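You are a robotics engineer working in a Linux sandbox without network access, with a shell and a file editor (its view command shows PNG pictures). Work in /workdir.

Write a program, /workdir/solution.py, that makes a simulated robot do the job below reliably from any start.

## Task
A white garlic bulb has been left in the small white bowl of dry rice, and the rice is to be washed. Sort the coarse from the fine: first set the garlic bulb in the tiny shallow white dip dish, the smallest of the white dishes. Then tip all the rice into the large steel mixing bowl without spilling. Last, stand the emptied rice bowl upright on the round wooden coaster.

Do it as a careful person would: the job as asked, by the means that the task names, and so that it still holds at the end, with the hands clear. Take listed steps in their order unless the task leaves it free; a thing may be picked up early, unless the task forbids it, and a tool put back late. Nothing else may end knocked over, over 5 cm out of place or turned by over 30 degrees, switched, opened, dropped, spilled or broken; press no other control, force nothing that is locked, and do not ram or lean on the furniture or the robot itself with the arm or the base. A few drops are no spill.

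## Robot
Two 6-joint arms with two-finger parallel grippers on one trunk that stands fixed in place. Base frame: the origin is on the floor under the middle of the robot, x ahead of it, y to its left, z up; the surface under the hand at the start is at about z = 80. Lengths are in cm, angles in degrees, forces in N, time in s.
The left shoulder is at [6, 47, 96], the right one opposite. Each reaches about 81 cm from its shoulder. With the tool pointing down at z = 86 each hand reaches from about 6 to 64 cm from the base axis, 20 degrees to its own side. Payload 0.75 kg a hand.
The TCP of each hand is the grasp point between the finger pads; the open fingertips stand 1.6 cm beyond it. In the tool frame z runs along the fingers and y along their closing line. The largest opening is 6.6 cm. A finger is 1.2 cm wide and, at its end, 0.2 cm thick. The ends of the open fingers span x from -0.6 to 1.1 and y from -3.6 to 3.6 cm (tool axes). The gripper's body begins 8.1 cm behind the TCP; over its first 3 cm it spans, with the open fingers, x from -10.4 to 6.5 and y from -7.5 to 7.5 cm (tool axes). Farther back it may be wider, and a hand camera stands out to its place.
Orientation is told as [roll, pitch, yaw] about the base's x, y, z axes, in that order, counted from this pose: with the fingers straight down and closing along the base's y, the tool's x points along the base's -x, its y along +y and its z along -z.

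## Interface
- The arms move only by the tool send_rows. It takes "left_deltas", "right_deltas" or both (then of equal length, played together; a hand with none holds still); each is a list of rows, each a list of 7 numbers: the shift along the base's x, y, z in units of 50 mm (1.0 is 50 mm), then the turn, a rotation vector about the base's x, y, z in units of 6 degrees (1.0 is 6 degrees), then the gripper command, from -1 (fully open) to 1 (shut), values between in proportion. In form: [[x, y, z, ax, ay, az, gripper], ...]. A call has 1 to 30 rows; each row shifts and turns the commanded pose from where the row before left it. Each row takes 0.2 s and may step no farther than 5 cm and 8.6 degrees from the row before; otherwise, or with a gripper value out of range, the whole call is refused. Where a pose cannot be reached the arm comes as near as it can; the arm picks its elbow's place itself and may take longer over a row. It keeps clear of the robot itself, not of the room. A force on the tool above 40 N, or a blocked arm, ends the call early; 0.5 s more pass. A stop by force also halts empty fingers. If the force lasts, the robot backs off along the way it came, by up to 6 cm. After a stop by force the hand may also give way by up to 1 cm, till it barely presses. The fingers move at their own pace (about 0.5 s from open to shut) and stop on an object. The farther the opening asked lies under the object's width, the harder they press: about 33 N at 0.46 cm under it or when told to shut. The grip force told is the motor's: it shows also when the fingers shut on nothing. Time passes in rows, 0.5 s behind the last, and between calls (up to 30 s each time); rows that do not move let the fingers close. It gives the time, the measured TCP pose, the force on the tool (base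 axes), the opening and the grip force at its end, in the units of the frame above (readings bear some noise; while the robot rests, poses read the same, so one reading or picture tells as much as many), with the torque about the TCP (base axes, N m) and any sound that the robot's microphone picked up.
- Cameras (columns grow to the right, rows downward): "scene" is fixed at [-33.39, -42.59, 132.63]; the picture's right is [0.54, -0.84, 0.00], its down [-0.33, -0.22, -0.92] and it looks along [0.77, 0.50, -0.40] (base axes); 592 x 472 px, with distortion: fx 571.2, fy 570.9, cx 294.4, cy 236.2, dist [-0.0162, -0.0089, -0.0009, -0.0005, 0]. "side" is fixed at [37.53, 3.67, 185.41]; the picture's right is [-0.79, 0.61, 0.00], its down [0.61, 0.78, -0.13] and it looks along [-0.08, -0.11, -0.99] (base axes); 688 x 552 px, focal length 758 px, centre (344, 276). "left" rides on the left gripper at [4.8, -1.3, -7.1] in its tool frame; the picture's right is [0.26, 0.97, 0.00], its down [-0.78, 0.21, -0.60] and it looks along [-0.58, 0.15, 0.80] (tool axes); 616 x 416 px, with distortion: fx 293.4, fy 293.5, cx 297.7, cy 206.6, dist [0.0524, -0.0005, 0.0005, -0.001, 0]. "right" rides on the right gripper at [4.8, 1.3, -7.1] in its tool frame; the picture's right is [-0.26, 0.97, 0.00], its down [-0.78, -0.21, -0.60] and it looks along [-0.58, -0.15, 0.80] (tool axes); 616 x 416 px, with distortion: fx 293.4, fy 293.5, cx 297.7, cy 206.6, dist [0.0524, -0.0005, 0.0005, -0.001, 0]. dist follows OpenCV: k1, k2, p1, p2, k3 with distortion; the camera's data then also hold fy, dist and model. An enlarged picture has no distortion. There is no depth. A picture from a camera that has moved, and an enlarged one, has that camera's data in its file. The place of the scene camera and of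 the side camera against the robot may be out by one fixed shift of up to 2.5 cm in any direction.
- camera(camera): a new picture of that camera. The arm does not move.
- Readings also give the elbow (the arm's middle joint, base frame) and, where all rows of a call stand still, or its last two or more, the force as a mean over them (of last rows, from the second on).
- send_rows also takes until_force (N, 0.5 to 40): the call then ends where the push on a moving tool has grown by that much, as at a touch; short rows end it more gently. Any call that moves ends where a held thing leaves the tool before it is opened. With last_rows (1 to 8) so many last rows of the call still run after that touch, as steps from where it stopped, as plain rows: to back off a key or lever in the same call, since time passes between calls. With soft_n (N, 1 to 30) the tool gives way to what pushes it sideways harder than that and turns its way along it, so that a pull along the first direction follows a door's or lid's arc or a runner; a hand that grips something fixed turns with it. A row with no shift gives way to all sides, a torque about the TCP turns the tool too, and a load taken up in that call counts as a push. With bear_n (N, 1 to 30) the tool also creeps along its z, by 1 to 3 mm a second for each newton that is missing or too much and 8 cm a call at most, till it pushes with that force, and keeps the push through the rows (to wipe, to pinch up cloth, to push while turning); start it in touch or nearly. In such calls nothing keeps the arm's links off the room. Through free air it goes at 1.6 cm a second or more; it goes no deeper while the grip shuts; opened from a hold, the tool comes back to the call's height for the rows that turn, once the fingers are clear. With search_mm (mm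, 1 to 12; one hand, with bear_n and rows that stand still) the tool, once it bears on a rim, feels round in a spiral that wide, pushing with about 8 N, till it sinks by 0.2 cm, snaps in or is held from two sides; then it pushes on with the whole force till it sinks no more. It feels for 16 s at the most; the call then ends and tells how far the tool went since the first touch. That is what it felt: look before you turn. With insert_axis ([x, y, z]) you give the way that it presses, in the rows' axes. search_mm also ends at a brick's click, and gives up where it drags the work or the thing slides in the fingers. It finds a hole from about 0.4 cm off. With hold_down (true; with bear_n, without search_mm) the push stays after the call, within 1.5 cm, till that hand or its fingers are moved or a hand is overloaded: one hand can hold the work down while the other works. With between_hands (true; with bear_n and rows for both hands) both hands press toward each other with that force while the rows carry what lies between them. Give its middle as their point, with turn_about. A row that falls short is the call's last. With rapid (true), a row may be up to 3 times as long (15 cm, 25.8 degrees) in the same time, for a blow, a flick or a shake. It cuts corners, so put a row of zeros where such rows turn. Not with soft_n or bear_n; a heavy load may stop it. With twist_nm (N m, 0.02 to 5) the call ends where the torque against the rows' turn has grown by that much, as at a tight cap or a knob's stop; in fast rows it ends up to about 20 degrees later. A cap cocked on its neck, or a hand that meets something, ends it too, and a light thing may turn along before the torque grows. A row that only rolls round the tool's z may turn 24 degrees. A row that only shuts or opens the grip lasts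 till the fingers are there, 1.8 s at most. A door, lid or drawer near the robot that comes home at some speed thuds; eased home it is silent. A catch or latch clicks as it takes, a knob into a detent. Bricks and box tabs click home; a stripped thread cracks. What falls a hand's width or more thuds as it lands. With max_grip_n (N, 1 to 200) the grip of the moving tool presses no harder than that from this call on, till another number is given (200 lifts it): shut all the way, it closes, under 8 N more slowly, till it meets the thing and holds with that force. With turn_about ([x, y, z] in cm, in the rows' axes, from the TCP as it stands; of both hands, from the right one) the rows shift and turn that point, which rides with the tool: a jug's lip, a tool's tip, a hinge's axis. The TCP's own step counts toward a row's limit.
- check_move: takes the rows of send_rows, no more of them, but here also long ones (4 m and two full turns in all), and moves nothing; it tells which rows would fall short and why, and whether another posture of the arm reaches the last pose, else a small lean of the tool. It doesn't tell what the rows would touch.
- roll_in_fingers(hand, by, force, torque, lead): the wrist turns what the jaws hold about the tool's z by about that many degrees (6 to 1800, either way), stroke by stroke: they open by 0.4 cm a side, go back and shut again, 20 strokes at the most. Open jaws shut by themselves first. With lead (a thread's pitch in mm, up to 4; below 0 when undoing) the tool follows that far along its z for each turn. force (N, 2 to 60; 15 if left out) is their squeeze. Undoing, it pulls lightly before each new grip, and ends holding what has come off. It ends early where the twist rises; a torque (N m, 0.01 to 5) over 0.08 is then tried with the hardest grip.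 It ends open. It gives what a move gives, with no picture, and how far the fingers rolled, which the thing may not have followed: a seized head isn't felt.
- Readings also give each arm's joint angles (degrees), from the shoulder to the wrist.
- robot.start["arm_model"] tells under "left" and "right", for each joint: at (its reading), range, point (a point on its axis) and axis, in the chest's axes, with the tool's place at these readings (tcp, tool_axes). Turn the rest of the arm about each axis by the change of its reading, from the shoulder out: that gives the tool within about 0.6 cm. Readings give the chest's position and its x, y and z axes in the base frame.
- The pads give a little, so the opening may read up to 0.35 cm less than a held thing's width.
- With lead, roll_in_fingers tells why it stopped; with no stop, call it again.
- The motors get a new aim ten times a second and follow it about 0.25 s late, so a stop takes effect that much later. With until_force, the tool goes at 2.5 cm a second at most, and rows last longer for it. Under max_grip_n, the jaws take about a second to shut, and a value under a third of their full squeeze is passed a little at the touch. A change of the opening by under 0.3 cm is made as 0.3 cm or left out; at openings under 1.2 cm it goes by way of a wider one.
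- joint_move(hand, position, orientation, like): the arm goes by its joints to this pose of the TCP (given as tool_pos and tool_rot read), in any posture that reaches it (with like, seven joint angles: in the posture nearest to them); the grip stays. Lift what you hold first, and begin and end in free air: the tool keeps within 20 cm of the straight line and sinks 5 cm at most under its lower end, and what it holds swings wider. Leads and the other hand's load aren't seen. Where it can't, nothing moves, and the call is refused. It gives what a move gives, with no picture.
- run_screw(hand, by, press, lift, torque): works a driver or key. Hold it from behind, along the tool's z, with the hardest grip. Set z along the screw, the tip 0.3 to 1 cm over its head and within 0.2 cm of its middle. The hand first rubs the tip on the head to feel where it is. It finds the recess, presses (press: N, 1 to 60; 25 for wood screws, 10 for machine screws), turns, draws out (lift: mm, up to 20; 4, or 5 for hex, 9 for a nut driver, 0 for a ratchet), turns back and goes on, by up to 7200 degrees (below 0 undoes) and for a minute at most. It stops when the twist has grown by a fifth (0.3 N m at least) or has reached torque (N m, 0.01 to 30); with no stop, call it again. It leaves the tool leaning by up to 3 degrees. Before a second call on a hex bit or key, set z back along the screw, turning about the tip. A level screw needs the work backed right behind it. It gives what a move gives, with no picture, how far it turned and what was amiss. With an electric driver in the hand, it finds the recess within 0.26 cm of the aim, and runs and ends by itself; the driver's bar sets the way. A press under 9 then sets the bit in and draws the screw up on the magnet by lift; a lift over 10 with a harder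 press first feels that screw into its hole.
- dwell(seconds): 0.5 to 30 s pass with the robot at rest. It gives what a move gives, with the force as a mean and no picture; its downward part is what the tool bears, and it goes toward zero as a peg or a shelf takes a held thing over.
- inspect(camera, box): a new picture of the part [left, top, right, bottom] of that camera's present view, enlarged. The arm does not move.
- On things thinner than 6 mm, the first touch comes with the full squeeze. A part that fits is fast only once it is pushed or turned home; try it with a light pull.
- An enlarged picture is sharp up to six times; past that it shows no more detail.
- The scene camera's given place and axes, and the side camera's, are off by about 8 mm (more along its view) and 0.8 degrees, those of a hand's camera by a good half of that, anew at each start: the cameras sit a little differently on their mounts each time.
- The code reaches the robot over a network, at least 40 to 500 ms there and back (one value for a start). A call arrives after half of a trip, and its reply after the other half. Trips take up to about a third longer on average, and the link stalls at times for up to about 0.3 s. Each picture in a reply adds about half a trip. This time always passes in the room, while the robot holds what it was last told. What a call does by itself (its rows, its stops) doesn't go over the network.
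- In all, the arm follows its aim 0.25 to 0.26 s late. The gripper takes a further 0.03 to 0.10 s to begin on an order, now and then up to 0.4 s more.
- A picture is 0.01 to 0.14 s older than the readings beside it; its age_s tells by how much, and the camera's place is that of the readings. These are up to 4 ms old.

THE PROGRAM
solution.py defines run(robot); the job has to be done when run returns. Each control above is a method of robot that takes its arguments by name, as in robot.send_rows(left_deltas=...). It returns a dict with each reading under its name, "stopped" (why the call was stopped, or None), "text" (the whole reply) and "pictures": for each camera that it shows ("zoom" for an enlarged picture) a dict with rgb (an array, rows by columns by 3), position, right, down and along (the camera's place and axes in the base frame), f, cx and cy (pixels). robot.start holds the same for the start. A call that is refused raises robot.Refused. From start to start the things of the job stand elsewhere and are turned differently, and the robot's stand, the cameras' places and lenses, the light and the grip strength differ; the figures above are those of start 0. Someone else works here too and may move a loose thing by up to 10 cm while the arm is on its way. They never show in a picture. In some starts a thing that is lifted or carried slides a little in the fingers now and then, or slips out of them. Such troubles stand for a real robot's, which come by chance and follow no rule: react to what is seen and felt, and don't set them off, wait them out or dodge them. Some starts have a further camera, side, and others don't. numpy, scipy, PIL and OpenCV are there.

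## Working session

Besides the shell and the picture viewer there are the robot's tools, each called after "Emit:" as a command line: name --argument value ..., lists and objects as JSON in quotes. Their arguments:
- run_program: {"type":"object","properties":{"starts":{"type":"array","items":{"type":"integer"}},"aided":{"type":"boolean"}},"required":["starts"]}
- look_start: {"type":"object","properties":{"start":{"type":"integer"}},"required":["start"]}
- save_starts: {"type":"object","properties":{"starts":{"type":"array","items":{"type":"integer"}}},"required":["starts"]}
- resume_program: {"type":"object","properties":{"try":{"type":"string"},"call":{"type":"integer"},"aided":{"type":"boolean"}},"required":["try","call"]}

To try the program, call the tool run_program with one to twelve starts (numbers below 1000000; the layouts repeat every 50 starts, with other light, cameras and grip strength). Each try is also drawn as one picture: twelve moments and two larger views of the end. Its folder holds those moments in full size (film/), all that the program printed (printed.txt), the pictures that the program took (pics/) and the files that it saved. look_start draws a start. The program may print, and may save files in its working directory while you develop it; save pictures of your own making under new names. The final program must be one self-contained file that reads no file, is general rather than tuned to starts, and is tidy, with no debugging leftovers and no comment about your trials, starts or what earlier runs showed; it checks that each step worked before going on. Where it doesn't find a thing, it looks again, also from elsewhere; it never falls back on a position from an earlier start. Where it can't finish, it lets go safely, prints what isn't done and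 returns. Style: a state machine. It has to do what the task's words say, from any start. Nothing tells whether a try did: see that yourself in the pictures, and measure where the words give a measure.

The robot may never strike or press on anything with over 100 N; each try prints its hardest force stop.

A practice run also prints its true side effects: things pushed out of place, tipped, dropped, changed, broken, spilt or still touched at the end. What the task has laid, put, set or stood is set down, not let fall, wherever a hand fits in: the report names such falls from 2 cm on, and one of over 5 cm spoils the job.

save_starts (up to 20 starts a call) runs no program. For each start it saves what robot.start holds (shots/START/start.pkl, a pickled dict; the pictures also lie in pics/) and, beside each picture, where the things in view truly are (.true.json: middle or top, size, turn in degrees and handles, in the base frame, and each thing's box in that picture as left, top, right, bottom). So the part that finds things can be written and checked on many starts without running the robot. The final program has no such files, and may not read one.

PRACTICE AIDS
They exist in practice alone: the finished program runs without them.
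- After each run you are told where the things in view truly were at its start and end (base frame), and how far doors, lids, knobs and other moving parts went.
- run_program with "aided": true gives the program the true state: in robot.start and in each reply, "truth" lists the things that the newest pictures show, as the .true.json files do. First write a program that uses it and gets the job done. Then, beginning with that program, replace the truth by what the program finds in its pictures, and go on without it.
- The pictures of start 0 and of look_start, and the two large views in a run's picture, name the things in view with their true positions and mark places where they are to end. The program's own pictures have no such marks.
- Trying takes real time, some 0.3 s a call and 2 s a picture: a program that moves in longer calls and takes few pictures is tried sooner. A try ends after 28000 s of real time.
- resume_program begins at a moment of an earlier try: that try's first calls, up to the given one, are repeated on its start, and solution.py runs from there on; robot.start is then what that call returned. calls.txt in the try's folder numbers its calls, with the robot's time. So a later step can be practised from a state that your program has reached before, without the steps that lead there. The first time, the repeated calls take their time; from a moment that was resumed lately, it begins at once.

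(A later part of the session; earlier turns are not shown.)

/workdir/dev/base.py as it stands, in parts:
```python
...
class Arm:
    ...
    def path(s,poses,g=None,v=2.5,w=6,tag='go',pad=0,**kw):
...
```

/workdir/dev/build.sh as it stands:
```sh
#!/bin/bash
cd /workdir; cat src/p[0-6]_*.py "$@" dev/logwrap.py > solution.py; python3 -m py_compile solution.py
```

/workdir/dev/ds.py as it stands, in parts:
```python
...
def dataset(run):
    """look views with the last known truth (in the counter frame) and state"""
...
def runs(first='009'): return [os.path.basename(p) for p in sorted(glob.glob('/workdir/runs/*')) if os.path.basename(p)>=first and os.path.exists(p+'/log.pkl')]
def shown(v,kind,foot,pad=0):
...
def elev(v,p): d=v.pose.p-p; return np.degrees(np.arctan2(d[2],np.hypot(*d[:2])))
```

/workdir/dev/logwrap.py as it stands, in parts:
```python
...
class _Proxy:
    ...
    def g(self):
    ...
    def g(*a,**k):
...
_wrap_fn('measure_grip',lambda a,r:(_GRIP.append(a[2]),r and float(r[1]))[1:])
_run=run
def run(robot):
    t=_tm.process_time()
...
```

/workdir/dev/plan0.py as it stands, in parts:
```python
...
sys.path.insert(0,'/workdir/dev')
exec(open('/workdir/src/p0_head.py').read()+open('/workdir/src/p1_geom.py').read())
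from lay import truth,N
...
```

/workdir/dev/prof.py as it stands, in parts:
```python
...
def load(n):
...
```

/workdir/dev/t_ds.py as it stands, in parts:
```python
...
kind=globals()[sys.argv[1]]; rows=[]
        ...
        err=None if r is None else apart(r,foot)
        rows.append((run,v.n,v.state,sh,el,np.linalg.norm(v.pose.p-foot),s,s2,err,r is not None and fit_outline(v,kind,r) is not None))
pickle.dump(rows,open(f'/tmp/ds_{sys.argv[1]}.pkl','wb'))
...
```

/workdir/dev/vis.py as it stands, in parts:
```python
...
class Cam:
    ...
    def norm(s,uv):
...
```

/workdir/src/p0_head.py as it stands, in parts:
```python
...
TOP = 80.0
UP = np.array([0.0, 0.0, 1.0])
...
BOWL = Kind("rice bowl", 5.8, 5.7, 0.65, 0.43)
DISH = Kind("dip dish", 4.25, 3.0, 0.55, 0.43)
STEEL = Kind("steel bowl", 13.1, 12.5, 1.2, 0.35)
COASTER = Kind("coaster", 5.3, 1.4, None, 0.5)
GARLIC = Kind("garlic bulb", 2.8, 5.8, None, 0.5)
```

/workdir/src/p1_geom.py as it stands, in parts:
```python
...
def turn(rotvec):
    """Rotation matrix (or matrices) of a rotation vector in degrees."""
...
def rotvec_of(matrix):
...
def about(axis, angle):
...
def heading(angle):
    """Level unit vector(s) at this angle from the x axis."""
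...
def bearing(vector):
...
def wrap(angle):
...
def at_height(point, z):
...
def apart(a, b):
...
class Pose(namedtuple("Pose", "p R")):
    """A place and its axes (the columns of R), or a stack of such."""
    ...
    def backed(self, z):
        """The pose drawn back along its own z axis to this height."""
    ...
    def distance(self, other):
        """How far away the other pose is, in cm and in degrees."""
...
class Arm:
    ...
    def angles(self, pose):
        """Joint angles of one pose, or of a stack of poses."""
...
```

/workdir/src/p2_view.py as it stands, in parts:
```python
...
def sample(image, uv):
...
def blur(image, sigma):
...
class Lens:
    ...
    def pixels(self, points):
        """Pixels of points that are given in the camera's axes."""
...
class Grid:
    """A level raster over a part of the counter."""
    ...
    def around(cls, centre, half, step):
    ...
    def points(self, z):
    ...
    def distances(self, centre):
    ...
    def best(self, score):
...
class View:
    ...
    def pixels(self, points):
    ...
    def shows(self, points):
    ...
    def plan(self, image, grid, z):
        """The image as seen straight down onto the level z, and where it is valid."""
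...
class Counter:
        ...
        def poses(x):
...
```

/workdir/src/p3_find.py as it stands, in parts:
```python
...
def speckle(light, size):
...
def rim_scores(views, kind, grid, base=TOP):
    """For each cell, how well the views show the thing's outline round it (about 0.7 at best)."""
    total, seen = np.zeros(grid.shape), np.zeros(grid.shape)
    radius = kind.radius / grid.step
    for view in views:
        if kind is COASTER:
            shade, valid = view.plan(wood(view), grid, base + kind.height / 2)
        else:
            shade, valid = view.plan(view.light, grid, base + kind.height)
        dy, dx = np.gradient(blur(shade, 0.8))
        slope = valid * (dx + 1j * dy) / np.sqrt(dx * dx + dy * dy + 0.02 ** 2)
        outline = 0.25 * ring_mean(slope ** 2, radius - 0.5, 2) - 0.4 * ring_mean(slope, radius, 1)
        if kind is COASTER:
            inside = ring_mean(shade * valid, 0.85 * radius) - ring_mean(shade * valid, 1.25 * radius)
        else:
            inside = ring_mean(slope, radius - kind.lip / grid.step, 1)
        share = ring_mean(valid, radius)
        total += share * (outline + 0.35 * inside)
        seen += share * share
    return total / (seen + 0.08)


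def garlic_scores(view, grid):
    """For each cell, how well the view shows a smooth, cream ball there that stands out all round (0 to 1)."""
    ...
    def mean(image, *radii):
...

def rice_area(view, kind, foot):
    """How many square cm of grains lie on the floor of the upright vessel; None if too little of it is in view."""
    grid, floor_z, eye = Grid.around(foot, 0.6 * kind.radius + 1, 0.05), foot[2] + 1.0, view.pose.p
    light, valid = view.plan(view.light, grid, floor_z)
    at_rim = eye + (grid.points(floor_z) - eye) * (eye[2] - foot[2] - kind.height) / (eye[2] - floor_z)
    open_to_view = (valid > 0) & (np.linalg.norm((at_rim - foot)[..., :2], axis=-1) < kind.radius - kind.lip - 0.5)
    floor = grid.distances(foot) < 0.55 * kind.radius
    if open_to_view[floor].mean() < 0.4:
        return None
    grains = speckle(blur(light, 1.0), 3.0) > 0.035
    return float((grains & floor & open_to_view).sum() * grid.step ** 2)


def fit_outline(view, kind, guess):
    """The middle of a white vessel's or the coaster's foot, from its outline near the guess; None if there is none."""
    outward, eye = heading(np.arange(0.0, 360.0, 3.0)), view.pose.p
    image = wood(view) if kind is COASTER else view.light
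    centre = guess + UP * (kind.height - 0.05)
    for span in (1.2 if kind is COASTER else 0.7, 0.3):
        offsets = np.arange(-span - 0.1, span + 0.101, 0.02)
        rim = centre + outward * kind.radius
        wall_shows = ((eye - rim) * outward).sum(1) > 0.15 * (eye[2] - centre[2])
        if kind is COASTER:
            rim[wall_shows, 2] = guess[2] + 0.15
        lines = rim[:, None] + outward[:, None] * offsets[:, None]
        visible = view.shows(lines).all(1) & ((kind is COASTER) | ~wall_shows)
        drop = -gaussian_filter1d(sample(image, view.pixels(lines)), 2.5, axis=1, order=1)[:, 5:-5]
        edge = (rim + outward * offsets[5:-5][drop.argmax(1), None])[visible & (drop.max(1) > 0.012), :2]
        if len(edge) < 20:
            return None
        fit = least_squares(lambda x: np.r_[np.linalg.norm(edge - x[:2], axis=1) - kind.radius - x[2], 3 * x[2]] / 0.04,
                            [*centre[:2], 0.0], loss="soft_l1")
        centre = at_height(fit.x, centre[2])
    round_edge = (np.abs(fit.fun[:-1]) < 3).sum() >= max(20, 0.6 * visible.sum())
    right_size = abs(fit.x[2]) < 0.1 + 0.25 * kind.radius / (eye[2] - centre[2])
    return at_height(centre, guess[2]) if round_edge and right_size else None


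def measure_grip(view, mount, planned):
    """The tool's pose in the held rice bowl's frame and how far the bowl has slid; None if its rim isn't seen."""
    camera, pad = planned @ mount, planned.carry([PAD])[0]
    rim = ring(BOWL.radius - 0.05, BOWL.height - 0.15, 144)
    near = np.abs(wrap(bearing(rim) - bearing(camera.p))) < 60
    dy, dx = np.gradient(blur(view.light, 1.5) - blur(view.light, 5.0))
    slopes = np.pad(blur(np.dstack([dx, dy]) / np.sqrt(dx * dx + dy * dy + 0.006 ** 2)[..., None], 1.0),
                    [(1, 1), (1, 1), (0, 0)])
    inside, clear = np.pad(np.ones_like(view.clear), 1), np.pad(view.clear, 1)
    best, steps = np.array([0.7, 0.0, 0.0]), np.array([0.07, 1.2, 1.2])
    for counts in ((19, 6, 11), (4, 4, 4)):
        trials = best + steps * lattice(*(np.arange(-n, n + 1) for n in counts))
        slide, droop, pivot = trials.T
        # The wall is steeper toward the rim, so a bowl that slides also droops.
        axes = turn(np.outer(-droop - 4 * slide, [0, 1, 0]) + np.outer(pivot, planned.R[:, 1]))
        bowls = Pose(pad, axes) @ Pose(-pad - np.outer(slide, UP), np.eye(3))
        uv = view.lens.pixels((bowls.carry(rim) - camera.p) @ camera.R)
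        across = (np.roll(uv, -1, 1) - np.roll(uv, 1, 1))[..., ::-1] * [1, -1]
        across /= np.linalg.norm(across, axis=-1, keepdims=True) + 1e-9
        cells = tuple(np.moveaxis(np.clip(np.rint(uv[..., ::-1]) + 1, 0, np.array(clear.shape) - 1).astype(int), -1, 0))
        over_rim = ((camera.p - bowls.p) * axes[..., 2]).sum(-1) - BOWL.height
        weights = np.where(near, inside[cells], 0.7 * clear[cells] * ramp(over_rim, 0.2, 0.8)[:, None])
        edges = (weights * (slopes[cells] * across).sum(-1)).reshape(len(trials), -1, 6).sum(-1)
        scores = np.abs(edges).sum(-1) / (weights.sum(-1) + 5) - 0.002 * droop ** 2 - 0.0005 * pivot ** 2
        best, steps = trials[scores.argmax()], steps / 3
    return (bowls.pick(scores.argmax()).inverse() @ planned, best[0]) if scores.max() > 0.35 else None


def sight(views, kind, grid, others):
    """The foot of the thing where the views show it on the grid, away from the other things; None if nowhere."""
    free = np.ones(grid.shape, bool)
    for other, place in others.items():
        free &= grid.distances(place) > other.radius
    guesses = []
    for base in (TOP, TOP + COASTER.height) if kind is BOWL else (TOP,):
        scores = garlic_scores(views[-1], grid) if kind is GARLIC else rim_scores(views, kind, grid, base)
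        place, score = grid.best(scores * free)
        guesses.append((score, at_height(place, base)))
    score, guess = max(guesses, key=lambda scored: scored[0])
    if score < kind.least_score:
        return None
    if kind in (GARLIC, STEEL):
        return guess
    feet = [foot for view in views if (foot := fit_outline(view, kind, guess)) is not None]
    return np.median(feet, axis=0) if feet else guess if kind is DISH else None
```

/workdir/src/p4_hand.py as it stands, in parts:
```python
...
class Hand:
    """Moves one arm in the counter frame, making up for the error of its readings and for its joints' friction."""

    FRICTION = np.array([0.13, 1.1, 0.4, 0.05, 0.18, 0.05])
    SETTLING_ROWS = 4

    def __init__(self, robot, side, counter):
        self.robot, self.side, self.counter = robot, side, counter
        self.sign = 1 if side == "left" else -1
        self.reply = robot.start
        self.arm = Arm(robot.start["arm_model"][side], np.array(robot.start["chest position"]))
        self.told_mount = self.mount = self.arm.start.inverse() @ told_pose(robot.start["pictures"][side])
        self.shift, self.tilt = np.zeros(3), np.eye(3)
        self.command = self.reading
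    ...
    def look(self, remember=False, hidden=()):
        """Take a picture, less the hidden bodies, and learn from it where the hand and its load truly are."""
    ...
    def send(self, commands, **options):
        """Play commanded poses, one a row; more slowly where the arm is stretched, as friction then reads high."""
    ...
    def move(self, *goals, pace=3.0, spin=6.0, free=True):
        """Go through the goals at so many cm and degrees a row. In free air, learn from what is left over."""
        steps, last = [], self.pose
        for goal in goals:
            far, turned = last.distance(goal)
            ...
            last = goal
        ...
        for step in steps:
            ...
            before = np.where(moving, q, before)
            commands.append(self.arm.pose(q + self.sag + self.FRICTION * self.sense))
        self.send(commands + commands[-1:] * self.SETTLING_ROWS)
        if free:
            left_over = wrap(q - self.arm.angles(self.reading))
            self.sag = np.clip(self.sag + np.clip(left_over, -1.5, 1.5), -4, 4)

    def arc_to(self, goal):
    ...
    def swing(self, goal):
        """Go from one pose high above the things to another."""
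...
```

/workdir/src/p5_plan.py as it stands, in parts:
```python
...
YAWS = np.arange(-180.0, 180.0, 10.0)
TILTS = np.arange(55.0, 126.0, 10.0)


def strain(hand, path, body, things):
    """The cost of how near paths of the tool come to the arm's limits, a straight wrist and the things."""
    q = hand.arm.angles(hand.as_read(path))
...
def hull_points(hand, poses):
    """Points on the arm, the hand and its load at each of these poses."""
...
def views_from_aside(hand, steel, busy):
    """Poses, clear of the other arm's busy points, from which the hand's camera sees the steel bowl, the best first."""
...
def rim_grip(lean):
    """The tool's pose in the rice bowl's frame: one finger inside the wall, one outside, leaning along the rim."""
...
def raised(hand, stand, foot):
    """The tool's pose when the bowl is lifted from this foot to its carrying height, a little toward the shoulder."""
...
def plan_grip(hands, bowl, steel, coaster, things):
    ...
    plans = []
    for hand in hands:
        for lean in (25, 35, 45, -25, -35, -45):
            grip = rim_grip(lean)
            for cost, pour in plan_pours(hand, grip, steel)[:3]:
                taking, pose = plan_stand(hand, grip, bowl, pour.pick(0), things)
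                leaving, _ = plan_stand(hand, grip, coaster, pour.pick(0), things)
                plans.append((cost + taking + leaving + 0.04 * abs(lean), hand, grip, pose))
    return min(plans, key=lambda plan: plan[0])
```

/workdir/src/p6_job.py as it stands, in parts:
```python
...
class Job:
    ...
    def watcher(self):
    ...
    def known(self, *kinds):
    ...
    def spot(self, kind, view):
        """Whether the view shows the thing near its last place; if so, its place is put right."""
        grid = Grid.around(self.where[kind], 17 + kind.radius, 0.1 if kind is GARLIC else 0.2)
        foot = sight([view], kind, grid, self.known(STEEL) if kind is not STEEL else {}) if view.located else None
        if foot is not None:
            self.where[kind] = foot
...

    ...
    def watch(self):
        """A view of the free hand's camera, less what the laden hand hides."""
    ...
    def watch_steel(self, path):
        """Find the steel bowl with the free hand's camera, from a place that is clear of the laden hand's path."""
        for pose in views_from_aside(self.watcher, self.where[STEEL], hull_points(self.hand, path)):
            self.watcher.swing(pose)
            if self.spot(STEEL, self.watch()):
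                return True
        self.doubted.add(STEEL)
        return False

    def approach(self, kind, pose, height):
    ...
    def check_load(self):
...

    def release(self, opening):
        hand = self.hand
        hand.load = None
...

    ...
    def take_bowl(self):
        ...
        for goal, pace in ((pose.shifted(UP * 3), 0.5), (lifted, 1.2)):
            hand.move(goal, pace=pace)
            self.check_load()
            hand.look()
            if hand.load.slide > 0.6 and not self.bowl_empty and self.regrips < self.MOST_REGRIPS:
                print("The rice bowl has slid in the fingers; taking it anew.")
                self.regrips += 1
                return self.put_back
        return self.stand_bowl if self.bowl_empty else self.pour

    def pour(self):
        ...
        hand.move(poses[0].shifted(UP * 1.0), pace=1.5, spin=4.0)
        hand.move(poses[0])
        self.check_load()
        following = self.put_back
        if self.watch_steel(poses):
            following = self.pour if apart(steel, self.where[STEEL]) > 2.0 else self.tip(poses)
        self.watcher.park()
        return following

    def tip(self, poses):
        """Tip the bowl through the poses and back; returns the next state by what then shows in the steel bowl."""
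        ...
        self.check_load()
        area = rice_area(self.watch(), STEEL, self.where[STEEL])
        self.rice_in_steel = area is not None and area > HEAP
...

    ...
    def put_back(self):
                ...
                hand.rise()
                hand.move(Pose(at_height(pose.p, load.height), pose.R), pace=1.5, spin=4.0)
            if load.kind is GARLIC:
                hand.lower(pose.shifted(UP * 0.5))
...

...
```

```bash
cd /workdir && cp -r src /tmp/src_017 && python3 - <<'E'
import re
def sub(f,a,b,cnt=1):
    s=open(f).read(); assert s.count(a)>=1,(f,a); assert cnt!=1 or s.count(a)==1,(f,a,s.count(a)); open(f,'w').write(s.replace(a,b))
H='src/p4_hand.py'
sub(H,'''    SETTLING_ROWS = 4
''','''    MOST_SAG = np.array([0.9, 1.5, 4.0, 4.0, 4.0, 4.0])     # along, across and up the arm's plane, and about these
    SETTLING_ROWS = 4
''')
sub(H,'''            commands.append(self.arm.pose(q + self.sag + self.FRICTION * self.sense))
        self.send(commands + commands[-1:] * self.SETTLING_ROWS)
        if free:
            left_over = wrap(q - self.arm.angles(self.reading))
            self.sag = np.clip(self.sag + np.clip(left_over, -1.5, 1.5), -4, 4)
''','''            aim, plane = self.arm.pose(q + self.FRICTION * self.sense), about("z", q[0])
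            commands.append(Pose(aim.p + plane @ self.sag[:3], turn(plane @ self.sag[3:]) @ aim.R))
        self.send(commands + commands[-1:] * self.SETTLING_ROWS)
        if free:
            wanted, reached = self.arm.pose(q), self.reading
            left_over = np.ravel([wanted.p - reached.p, rotvec_of(wanted.R @ reached.R.T)] @ plane)
            self.sag = np.clip(self.sag + np.clip(left_over, -2, 2), -self.MOST_SAG, self.MOST_SAG)
''')
F='src/p3_find.py'
s=open(F).read()
a=s.index('def rice_area'); b=s.index('def measure_grip')
s=s[:a]+'''def rice_area(view, kind, foot, before=None):
    """Square cm of the vessel's floor that are grainy, or changed since the view before; None if too little shows."""
    grid, floor_z, eye = Grid.around(foot, 0.6 * kind.radius + 1, 0.05), foot[2] + 1.0, view.pose.p
    light, valid = view.plan(view.light, grid, floor_z)
    at_rim = eye + (grid.points(floor_z) - eye) * (eye[2] - foot[2] - kind.height) / (eye[2] - floor_z)
    open_to_view = (valid > 0) & (np.linalg.norm((at_rim - foot)[..., :2], axis=-1) < kind.radius - kind.lip - 0.5)
    floor = grid.distances(foot) < 0.55 * kind.radius
    if open_to_view[floor].mean() < 0.4:
        return None
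    grains = speckle(blur(light, 1.0), 3.0) > 0.035
    if before is not None:
        grains |= blur(np.abs(blur(light - before.plan(before.light, grid, floor_z)[0], 3.0)), 6.0) > 0.1
    return float((grains & floor & open_to_view).sum() * grid.step ** 2)


def fit_rim(view, kind, guess):
    """The middle of a white vessel's foot, from its rim near the guess; None if there is no such rim."""
    outward, eye = heading(np.arange(0.0, 360.0, 3.0)), view.pose.p
    centre = guess + UP * (kind.height - 0.05)
    for span in (0.7, 0.3):
        offsets = np.arange(-span - 0.1, span + 0.101, 0.02)
        rim = centre + outward * kind.radius
        wall_shows = ((eye - rim) * outward).sum(1) > 0.15 * (eye[2] - centre[2])
        lines = rim[:, None] + outward[:, None] * offsets[:, None]
        visible = view.shows(lines).all(1) & ~wall_shows
        drop = -gaussian_filter1d(sample(view.light, view.pixels(lines)), 2.5, axis=1, order=1)[:, 5:-5]
        edge = (rim + outward * offsets[5:-5][drop.argmax(1), None])[visible & (drop.max(1) > 0.012), :2]
        if len(edge) < 20:
            return None
        fit = least_squares(lambda x: np.r_[np.linalg.norm(edge - x[:2], axis=1) - kind.radius - x[2], 3 * x[2]] / 0.04,
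                            [*centre[:2], 0.0], loss="soft_l1")
        centre = at_height(fit.x, centre[2])
    round_edge = (np.abs(fit.fun[:-1]) < 3).sum() >= max(20, 0.6 * visible.sum())
    right_size = abs(fit.x[2]) < 0.1 + 0.25 * kind.radius / (eye[2] - centre[2])
    return at_height(centre, guess[2]) if round_edge and right_size else None


'''+s[b:]
a=s.index('def sight')
s=s[:a]+'''def sight(views, kind, grid, others, expected=None):
    """The foot of the thing where the views show it on the grid, away from the other things; None if nowhere.

    Less evidence is asked for where the best match is at the expected place.
    """
    free = np.ones(grid.shape, bool)
    for other, place in others.items():
        free &= grid.distances(place) > other.radius
    guesses = []
    for base in (TOP, TOP + COASTER.height) if kind is BOWL else (TOP,):
        scores = garlic_scores(views[-1], grid) if kind is GARLIC else rim_scores(views, kind, grid, base)
        place, score = grid.best(scores * free)
        guesses.append((score, at_height(place, base)))
    score, guess = max(guesses, key=lambda scored: scored[0])
    as_expected = expected is not None and apart(guess, expected) < 1.5
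    if score < kind.least_score * (0.65 if as_expected else 1):
        return None
    feet = [foot for view in views if kind in (BOWL, DISH) and (foot := fit_rim(view, kind, guess)) is not None]
    return np.median(feet, axis=0) if feet else None if kind is BOWL else guess
'''
s=s.replace("< 60\n    dy","< 70\n    dy").replace("np.array([0.7, 0.0, 0.0]), np.array([0.07, 1.2, 1.2])","np.array([0.8, 0.0, 0.0]), np.array([0.07, 1.5, 1.5])").replace("((19, 6, 11), (4, 4, 4))","((17, 4, 13), (4, 4, 4))")
s=s.replace("""        scores = np.abs(edges).sum(-1) / (weights.sum(-1) + 5) - 0.002 * droop ** 2 - 0.0005 * pivot ** 2
""","""        unlikely = 0.3 * np.minimum(slide, 0) ** 2 + 0.002 * droop ** 2 + 0.0005 * pivot ** 2
        scores = np.abs(edges).sum(-1) / (weights.sum(-1) + 5) - unlikely
""")
open(F,'w').write(s)
sub('src/p0_head.py','None, 0.5)\nGARLIC','None, 0.65)\nGARLIC')
P='src/p5_plan.py'
sub(P,'''        for lean in (25, 35, 45, -25, -35, -45):
            grip = rim_grip(lean)
''','''        for lean in (*RIM_LEANS, *-np.array(list(RIM_LEANS))):
            grip = rim_grip(lean)
''')
sub(P,'0.04 * abs(lean)','RIM_LEANS[abs(lean)]')
sub(P,'''TILTS = np.arange(55.0, 126.0, 10.0)
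''','''TILTS = np.arange(55.0, 126.0, 10.0)
# Leans of the grip on the rice bowl, and their costs. A steep grip has little of the fingers on the wall;
# in a flat one, a bowl that slides along the fingers is jerked sideways against its rice.
RIM_LEANS = {25: 1.5, 35: 0.0, 45: 4.5}
''')
J='src/p6_job.py'
sub(J,'fit_outline','fit_rim')
sub(J,'''        grid = Grid.around(self.where[kind], 17 + kind.radius, 0.1 if kind is GARLIC else 0.2)
        foot = sight([view], kind, grid, self.known(STEEL) if kind is not STEEL else {}) if view.located else None
''','''        last, others = self.where[kind], self.known(STEEL) if kind is not STEEL else {}
        grid = Grid.around(last, 17 + kind.radius, 0.1 if kind is GARLIC else 0.2)
        foot = sight([view], kind, grid, others, last) if view.located else None
''')
sub(J,'''        """Find the steel bowl with the free hand's camera, from a place that is clear of the laden hand's path."""
        for pose in views_from_aside(self.watcher, self.where[STEEL], hull_points(self.hand, path)):
            self.watcher.swing(pose)
            if self.spot(STEEL, self.watch()):
                return True
        self.doubted.add(STEEL)
        return False
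''','''        """The free hand's view of the steel bowl, from a place clear of the laden hand's path; None if it has none."""
        for pose in views_from_aside(self.watcher, self.where[STEEL], hull_points(self.hand, path)):
            self.watcher.swing(pose)
            view = self.watch()
            if self.spot(STEEL, view):
                return view
        self.doubted.add(STEEL)
        return None
''')
sub(J,'''            hand.move(goal, pace=pace)
            self.check_load()
            hand.look()
            if hand.load.slide > 0.6 and not self.bowl_empty and self.regrips < self.MOST_REGRIPS:
                print("The rice bowl has slid in the fingers; taking it anew.")
                self.regrips += 1
                return self.put_back
''','''            hand.move(goal, pace=pace)
            if self.needs_regrip(0.6):
                return self.put_back
''')
sub(J,'''    def release(self, opening):
''','''    def needs_regrip(self, slide):
        """Whether the bowl has slid so far in the fingers that it had better be taken anew before the pour."""
        self.check_load()
        self.hand.look()
        needed = self.hand.load.slide > slide and not self.bowl_empty and self.regrips < self.MOST_REGRIPS
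        if needed:
            print("The rice bowl has slid in the fingers; taking it anew.")
            self.regrips += 1
        return needed

    def release(self, opening):
''')
sub(J,'''        hand.move(poses[0])
        self.check_load()
        following = self.put_back
        if self.watch_steel(poses):
            following = self.pour if apart(steel, self.where[STEEL]) > 2.0 else self.tip(poses)
''','''        hand.move(poses[0])
        following = self.put_back
        if not self.needs_regrip(1.0) and (view := self.watch_steel(poses)):
            following = self.pour if apart(steel, self.where[STEEL]) > 2.0 else self.tip(poses, view)
''')
sub(J,'def tip(self, poses):','def tip(self, poses, before):')
sub(J,'rice_area(self.watch(), STEEL, self.where[STEEL])','rice_area(self.watch(), STEEL, self.where[STEEL], before)')
sub(J,'''                hand.move(Pose(at_height(pose.p, load.height), pose.R), pace=1.5, spin=4.0)
''','''                over = raised(hand, pose, load.origin.p) if load.kind is BOWL else pose.backed(load.height)
                hand.move(over, pace=1.5, spin=4.0)
''')
E
sed -i 's/fit_outline(v,kind,r)/(kind in (BOWL,DISH) and fit_rim(v,kind,r) is not None or None)/' dev/t_ds.py
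cd dev; cat > t_r2.py <<'E'
from ds import *
out=[]
for run in runs('015'):
    D=[v for v in dataset(run) if v.state=='pour' and v.located]
    for a,b in zip(D,D[1:]):
        if a.e['side']==b.e['side'] and a.pose.distance(b.pose)[0]<1:
            S=a.at[STEEL]*[1,1,0]+UP*80; f=lambda x: x if x is None else round(x)
            out.append(f"{run[:3]}_{run[9:]}: empty {f(rice_area(a,STEEL,S))} {f(rice_area(b,STEEL,S))}->{f(rice_area(b,STEEL,S,a))}")
print(*out,sep=' | ')
E
python3 t_r2.py; python3 t_ds.py COASTER 015
```

```text
017_12: empty 0 20->95 | 017_14: empty 1 4->107 | 017_16: empty 11 96->147 | 017_22: empty 9 52->128 | 017_23: empty 10 91->129 | 017_26: empty 10 76->139 | 017_32: empty 7 57->117 | 017_39: empty 3 57->104 | 017_44: empty 5 48->99 | 017_46: empty 0 4->53 | 017_6: empty None None->None | 017_9: empty 1 66->102
shown 0.35-0.6 elev 25-40: n=37 ok=12 wrong=9 fine=0 score pct [0.07 0.43 0.66] rival [0.3  0.36 0.44]
shown 0.35-0.6 elev 40-55: n=66 ok=51 wrong=1 fine=0 score pct [0.13 0.62 0.71] rival [0.28 0.33 0.39]
shown 0.35-0.6 elev 55-91: n=5 ok=3 wrong=0 fine=0 score pct [0.6 0.6 0.7] rival [0.34 0.37 0.37]
shown 0.6-0.85 elev 25-40: n=49 ok=19 wrong=14 fine=0 score pct [0.07 0.44 0.68] rival [0.32 0.38 0.5 ]
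shown 0.6-0.85 elev 40-55: n=103 ok=101 wrong=0 fine=0 score pct [0.62 0.75 0.8 ] rival [0.32 0.37 0.41]
shown 0.6-0.85 elev 55-91: n=6 ok=6 wrong=0 fine=0 score pct [0.81 0.81 0.84] rival [0.32 0.36 0.37]
shown 0.85-1.01 elev 25-40: n=26 ok=16 wrong=1 fine=0 score pct [0.   0.18 0.72] rival [0.25 0.4  0.41]
shown 0.85-1.01 elev 40-55: n=18 ok=17 wrong=0 fine=0 score pct [0.62 0.76 0.82] rival [0.24 0.3  0.31]
shown 0.85-1.01 elev 55-91: n=1 ok=1 wrong=0 fine=0 score pct [0.86 0.86 0.86] rival [0.25 0.25 0.25]
err [0.44 1.   1.38] []
```

```bash
cd /workdir/dev && python3 - <<'E'
import pickle,numpy as np
R=pickle.load(open('/tmp/ds_COASTER.pkl','rb'))
print([(r[0][:3]+'_'+r[0][9:],round(float(r[3]),1),round(r[4]),round(r[6],2),r[8] and round(r[8],1)) for r in R if r[2]=='stand_bowl' and r[3]>.45])
E
cat >> logwrap.py <<'E'
E
python3 - <<'E'
s=open('/workdir/dev/logwrap.py').read()
s=s.replace("_run=run\n","""_mv=Hand.move
def _mv2(self,*goals,**k):
    _mv(self,*goals,**k); g=goals[-1]; _TXT[[i for i,t in enumerate(_TXT) if t.startswith('  #')][-1]]+=' err '+str(np.round(self.pose.p-g.p,1))+f' {g.distance(self.pose)[1]:.1f} sag '+str(np.round(self.sag[:3],1))
Hand.move=_mv2
_run=run
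""")
open('/workdir/dev/logwrap.py','w').write(s)
E
./build.sh
```

```text
[('015_10', 0.5, 58, 0.75, 0.7), ('015_10', 1.0, 49, 0.79, 0.3), ('015_4', 0.8, 46, 0.86, 0.5), ('015_6', 0.9, 36, 0.7, 0.4), ('015_9', 1.0, 33, 0.73, 1.0), ('016_12', 0.7, 37, 0.68, 0.2), ('016_12', 0.9, 70, 0.86, 0.2), ('016_13', 0.6, 47, 0.79, 0.7), ('016_14', 1.0, 43, 0.77, 0.6), ('016_15', 0.9, 49, 0.83, 0.3), ('016_16', 0.6, 44, 0.8, 0.2), ('016_17', 0.8, 41, 0.68, 0.3), ('016_18', 0.8, 41, 0.78, 0.8), ('016_19', 0.6, 47, 0.82, 0.8), ('016_20', 0.6, 52, 0.76, 0.4), ('016_21', 0.7, 44, 0.82, 0.7), ('016_22', 0.7, 44, 0.85, 0.2), ('017_12', 0.9, 44, 0.87, 0.2), ('017_14', 0.9, 38, 0.74, 0.7), ('017_22', 0.6, 44, 0.73, 0.4), ('017_23', 0.8, 36, 0.81, 1.0), ('017_26', 0.8, 36, 0.75, 0.9), ('017_32', 0.9, 33, 0.77, 0.7), ('017_39', 1.0, 32, 0.72, 0.8), ('017_44', 1.0, 45, 0.78, 0.7), ('017_44', 0.8, 42, 0.79, 0.8), ('017_6', 0.8, 39, 0.7, 0.4), ('017_6', 1.0, 46, 0.81, 0.1), ('017_6', 0.9, 38, 0.72, 0.4), ('017_9', 0.9, 33, 0.81, 0.8)]
```

```bash
cd /workdir/dev && cat > /tmp/a.py <<'E'
import sys; sys.path.insert(0,'/workdir/dev')
from ds import *
D=[v for run in runs('015') for v in dataset(run) if v.located and COASTER in v.at and v.state in('stand_bowl','take_bowl') and shown(v,COASTER,v.at[COASTER])>.55 and elev(v,v.at[COASTER])>30 and not(apart(v.at[BOWL],v.at[COASTER])<8 and v.at[BOWL][2]<83)]
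for dz in (-0.2,0,.2,.4):
    E=[]
    for v in D:
        foot=at_height(v.at[COASTER],80); g=Grid.around(foot,9,.2); p,s=g.best(rim_scores([v],COASTER,g,80+dz)); u=heading(bearing(foot-v.pose.p))[:2]; e=p-foot[:2]
        E.append((e@u,e@[-u[1],u[0]],s))
    E=np.array(E); print(dz,len(E),E.mean(0).round(2),E.std(0).round(2))
E
python3 /tmp/a.py
```

```text
-0.2 61 [0.89 0.05 0.71] [0.56 0.18 0.1 ]
0 61 [0.57 0.05 0.72] [0.51 0.18 0.11]
0.2 61 [0.26 0.05 0.74] [0.42 0.16 0.12]
0.4 61 [-0.02  0.07  0.76] [0.35 0.14 0.13]
```

```bash
cd /workdir && sed -i 's|base + kind.height / 2)|base + 0.8 * kind.height)|' src/p3_find.py && dev/build.sh && cd dev && python3 t_find.py $(cd ../runs; ls -d 017_*) | cut -c1-200
```

```text
017_start12 bowl [0.  0.2] 0.81 2nd 0.31@[ 72. -28.] | dish [0.1 0.1] 0.64 2nd 0.24@[ 50. -43.] | coaster [-0.2  0. ] 0.93 2nd 0.28@[56.  0.] | steel [ 0.  -0.2] 0.59 2nd 0.18@[31. 44.] 0.4s
017_start14 bowl [-0.2 -0.2] 0.83 2nd 0.22@[ 60. -49.] | dish [-0.1 -0.2] 0.74 2nd 0.28@[24. 14.] | coaster [-0.2 -0.2] 0.91 2nd 0.30@[57.  0.] | steel [ 0.  -0.2] 0.66 2nd 0.21@[32. 46.] 0.4s
017_start16 bowl [-0.2  0. ] 0.82 2nd 0.25@[ 18. -45.] | dish [-0.1  0.1] 0.64 2nd 0.27@[ 19. -45.] | coaster [-0.2  0. ] 0.92 2nd 0.48@[34. 48.] | steel [-0.2  0.1] 0.62 2nd 0.15@[ 64. -32.] 0.4s
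017_start22 bowl [-0.2  0.4] 0.85 2nd 0.24@[ 72. -29.] | dish [-0.2  0.3] 0.64 2nd 0.26@[22. 18.] | coaster [-0.2  0.2] 0.91 2nd 0.30@[57. -2.] | steel [-0.2  0.2] 0.60 2nd 0.15@[31. 41.] 0.4s
017_start23 bowl [-0.8 -0.2] 0.79 2nd 0.28@[ 72. -28.] | dish [-0.6  0. ] 0.71 2nd 0.26@[ 44. -10.] | coaster [-0.6 -0.2] 0.91 2nd 0.26@[57.  7.] | steel [-0.5  0. ] 0.68 2nd 0.17@[28. 46.] 0.4s
017_start26 bowl [-0.2  0. ] 0.83 2nd 0.24@[21. -3.] | dish [-0.2  0. ] 0.74 2nd 0.25@[50. -6.] | coaster [-0.2  0. ] 0.95 2nd 0.30@[61.  6.] | steel [-0.2  0. ] 0.64 2nd 0.16@[ 13. -33.] 0.4s
017_start32 bowl [-0.4  0.2] 0.82 2nd 0.26@[ 72. -28.] | dish [-0.4  0.2] 0.65 2nd 0.25@[ 43. -22.] | coaster [-0.6  0.1] 0.82 2nd 0.28@[57. -2.] | steel [-0.4  0.2] 0.61 2nd 0.19@[32. 45.] 0.4s
017_start39 bowl [0.  0.6] 0.82 2nd 0.25@[ 69. -42.] | dish [0.2 0.4] 0.68 2nd 0.24@[24. 19.] | coaster [0.  0.4] 0.87 2nd 0.32@[57.  3.] | steel [0.  0.4] 0.67 2nd 0.21@[31. 45.] 0.4s
017_start44 bowl [-0.2 -0.2] 0.79 2nd 0.23@[ 17. -47.] | dish [-0.2  0. ] 0.66 2nd 0.26@[ 19. -48.] | coaster [-0.4 -0.2] 0.89 2nd 0.29@[57.  2.] | steel [-0.2  0. ] 0.62 2nd 0.17@[33. 46.] 0.4s
017_start46 bowl [0. 0.] 0.79 2nd 0.24@[47. 46.] | dish [0.1 0.2] 0.77 2nd 0.26@[45.  1.] | coaster [0.  0.2] 0.87 2nd 0.30@[57.  8.] | steel [0.2 0.2] 0.75 2nd 0.18@[27. 49.] 0.4s
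017_start6 bowl [-0.4 -0.4] 0.82 2nd 0.22@[ 68. -12.] | dish [ 0.  -0.6] 0.78 2nd 0.28@[48. 43.] | coaster [-0.5 -0.9] 0.91 2nd 0.34@[61.  1.] | steel [ 0.2 -1.1] 0.62 2nd 0.17@[14. 43.] 0.4s
017_start9 bowl [-0.2 -0.4] 0.74 2nd 0.20@[ 69. -43.] | dish [-0.2 -0.2] 0.69 2nd 0.27@[50. -6.] | coaster [-0.2 -0.4] 0.90 2nd 0.25@[62.  2.] | steel [0. 0.] 0.61 2nd 0.16@[67. 16.] 0.4s
```

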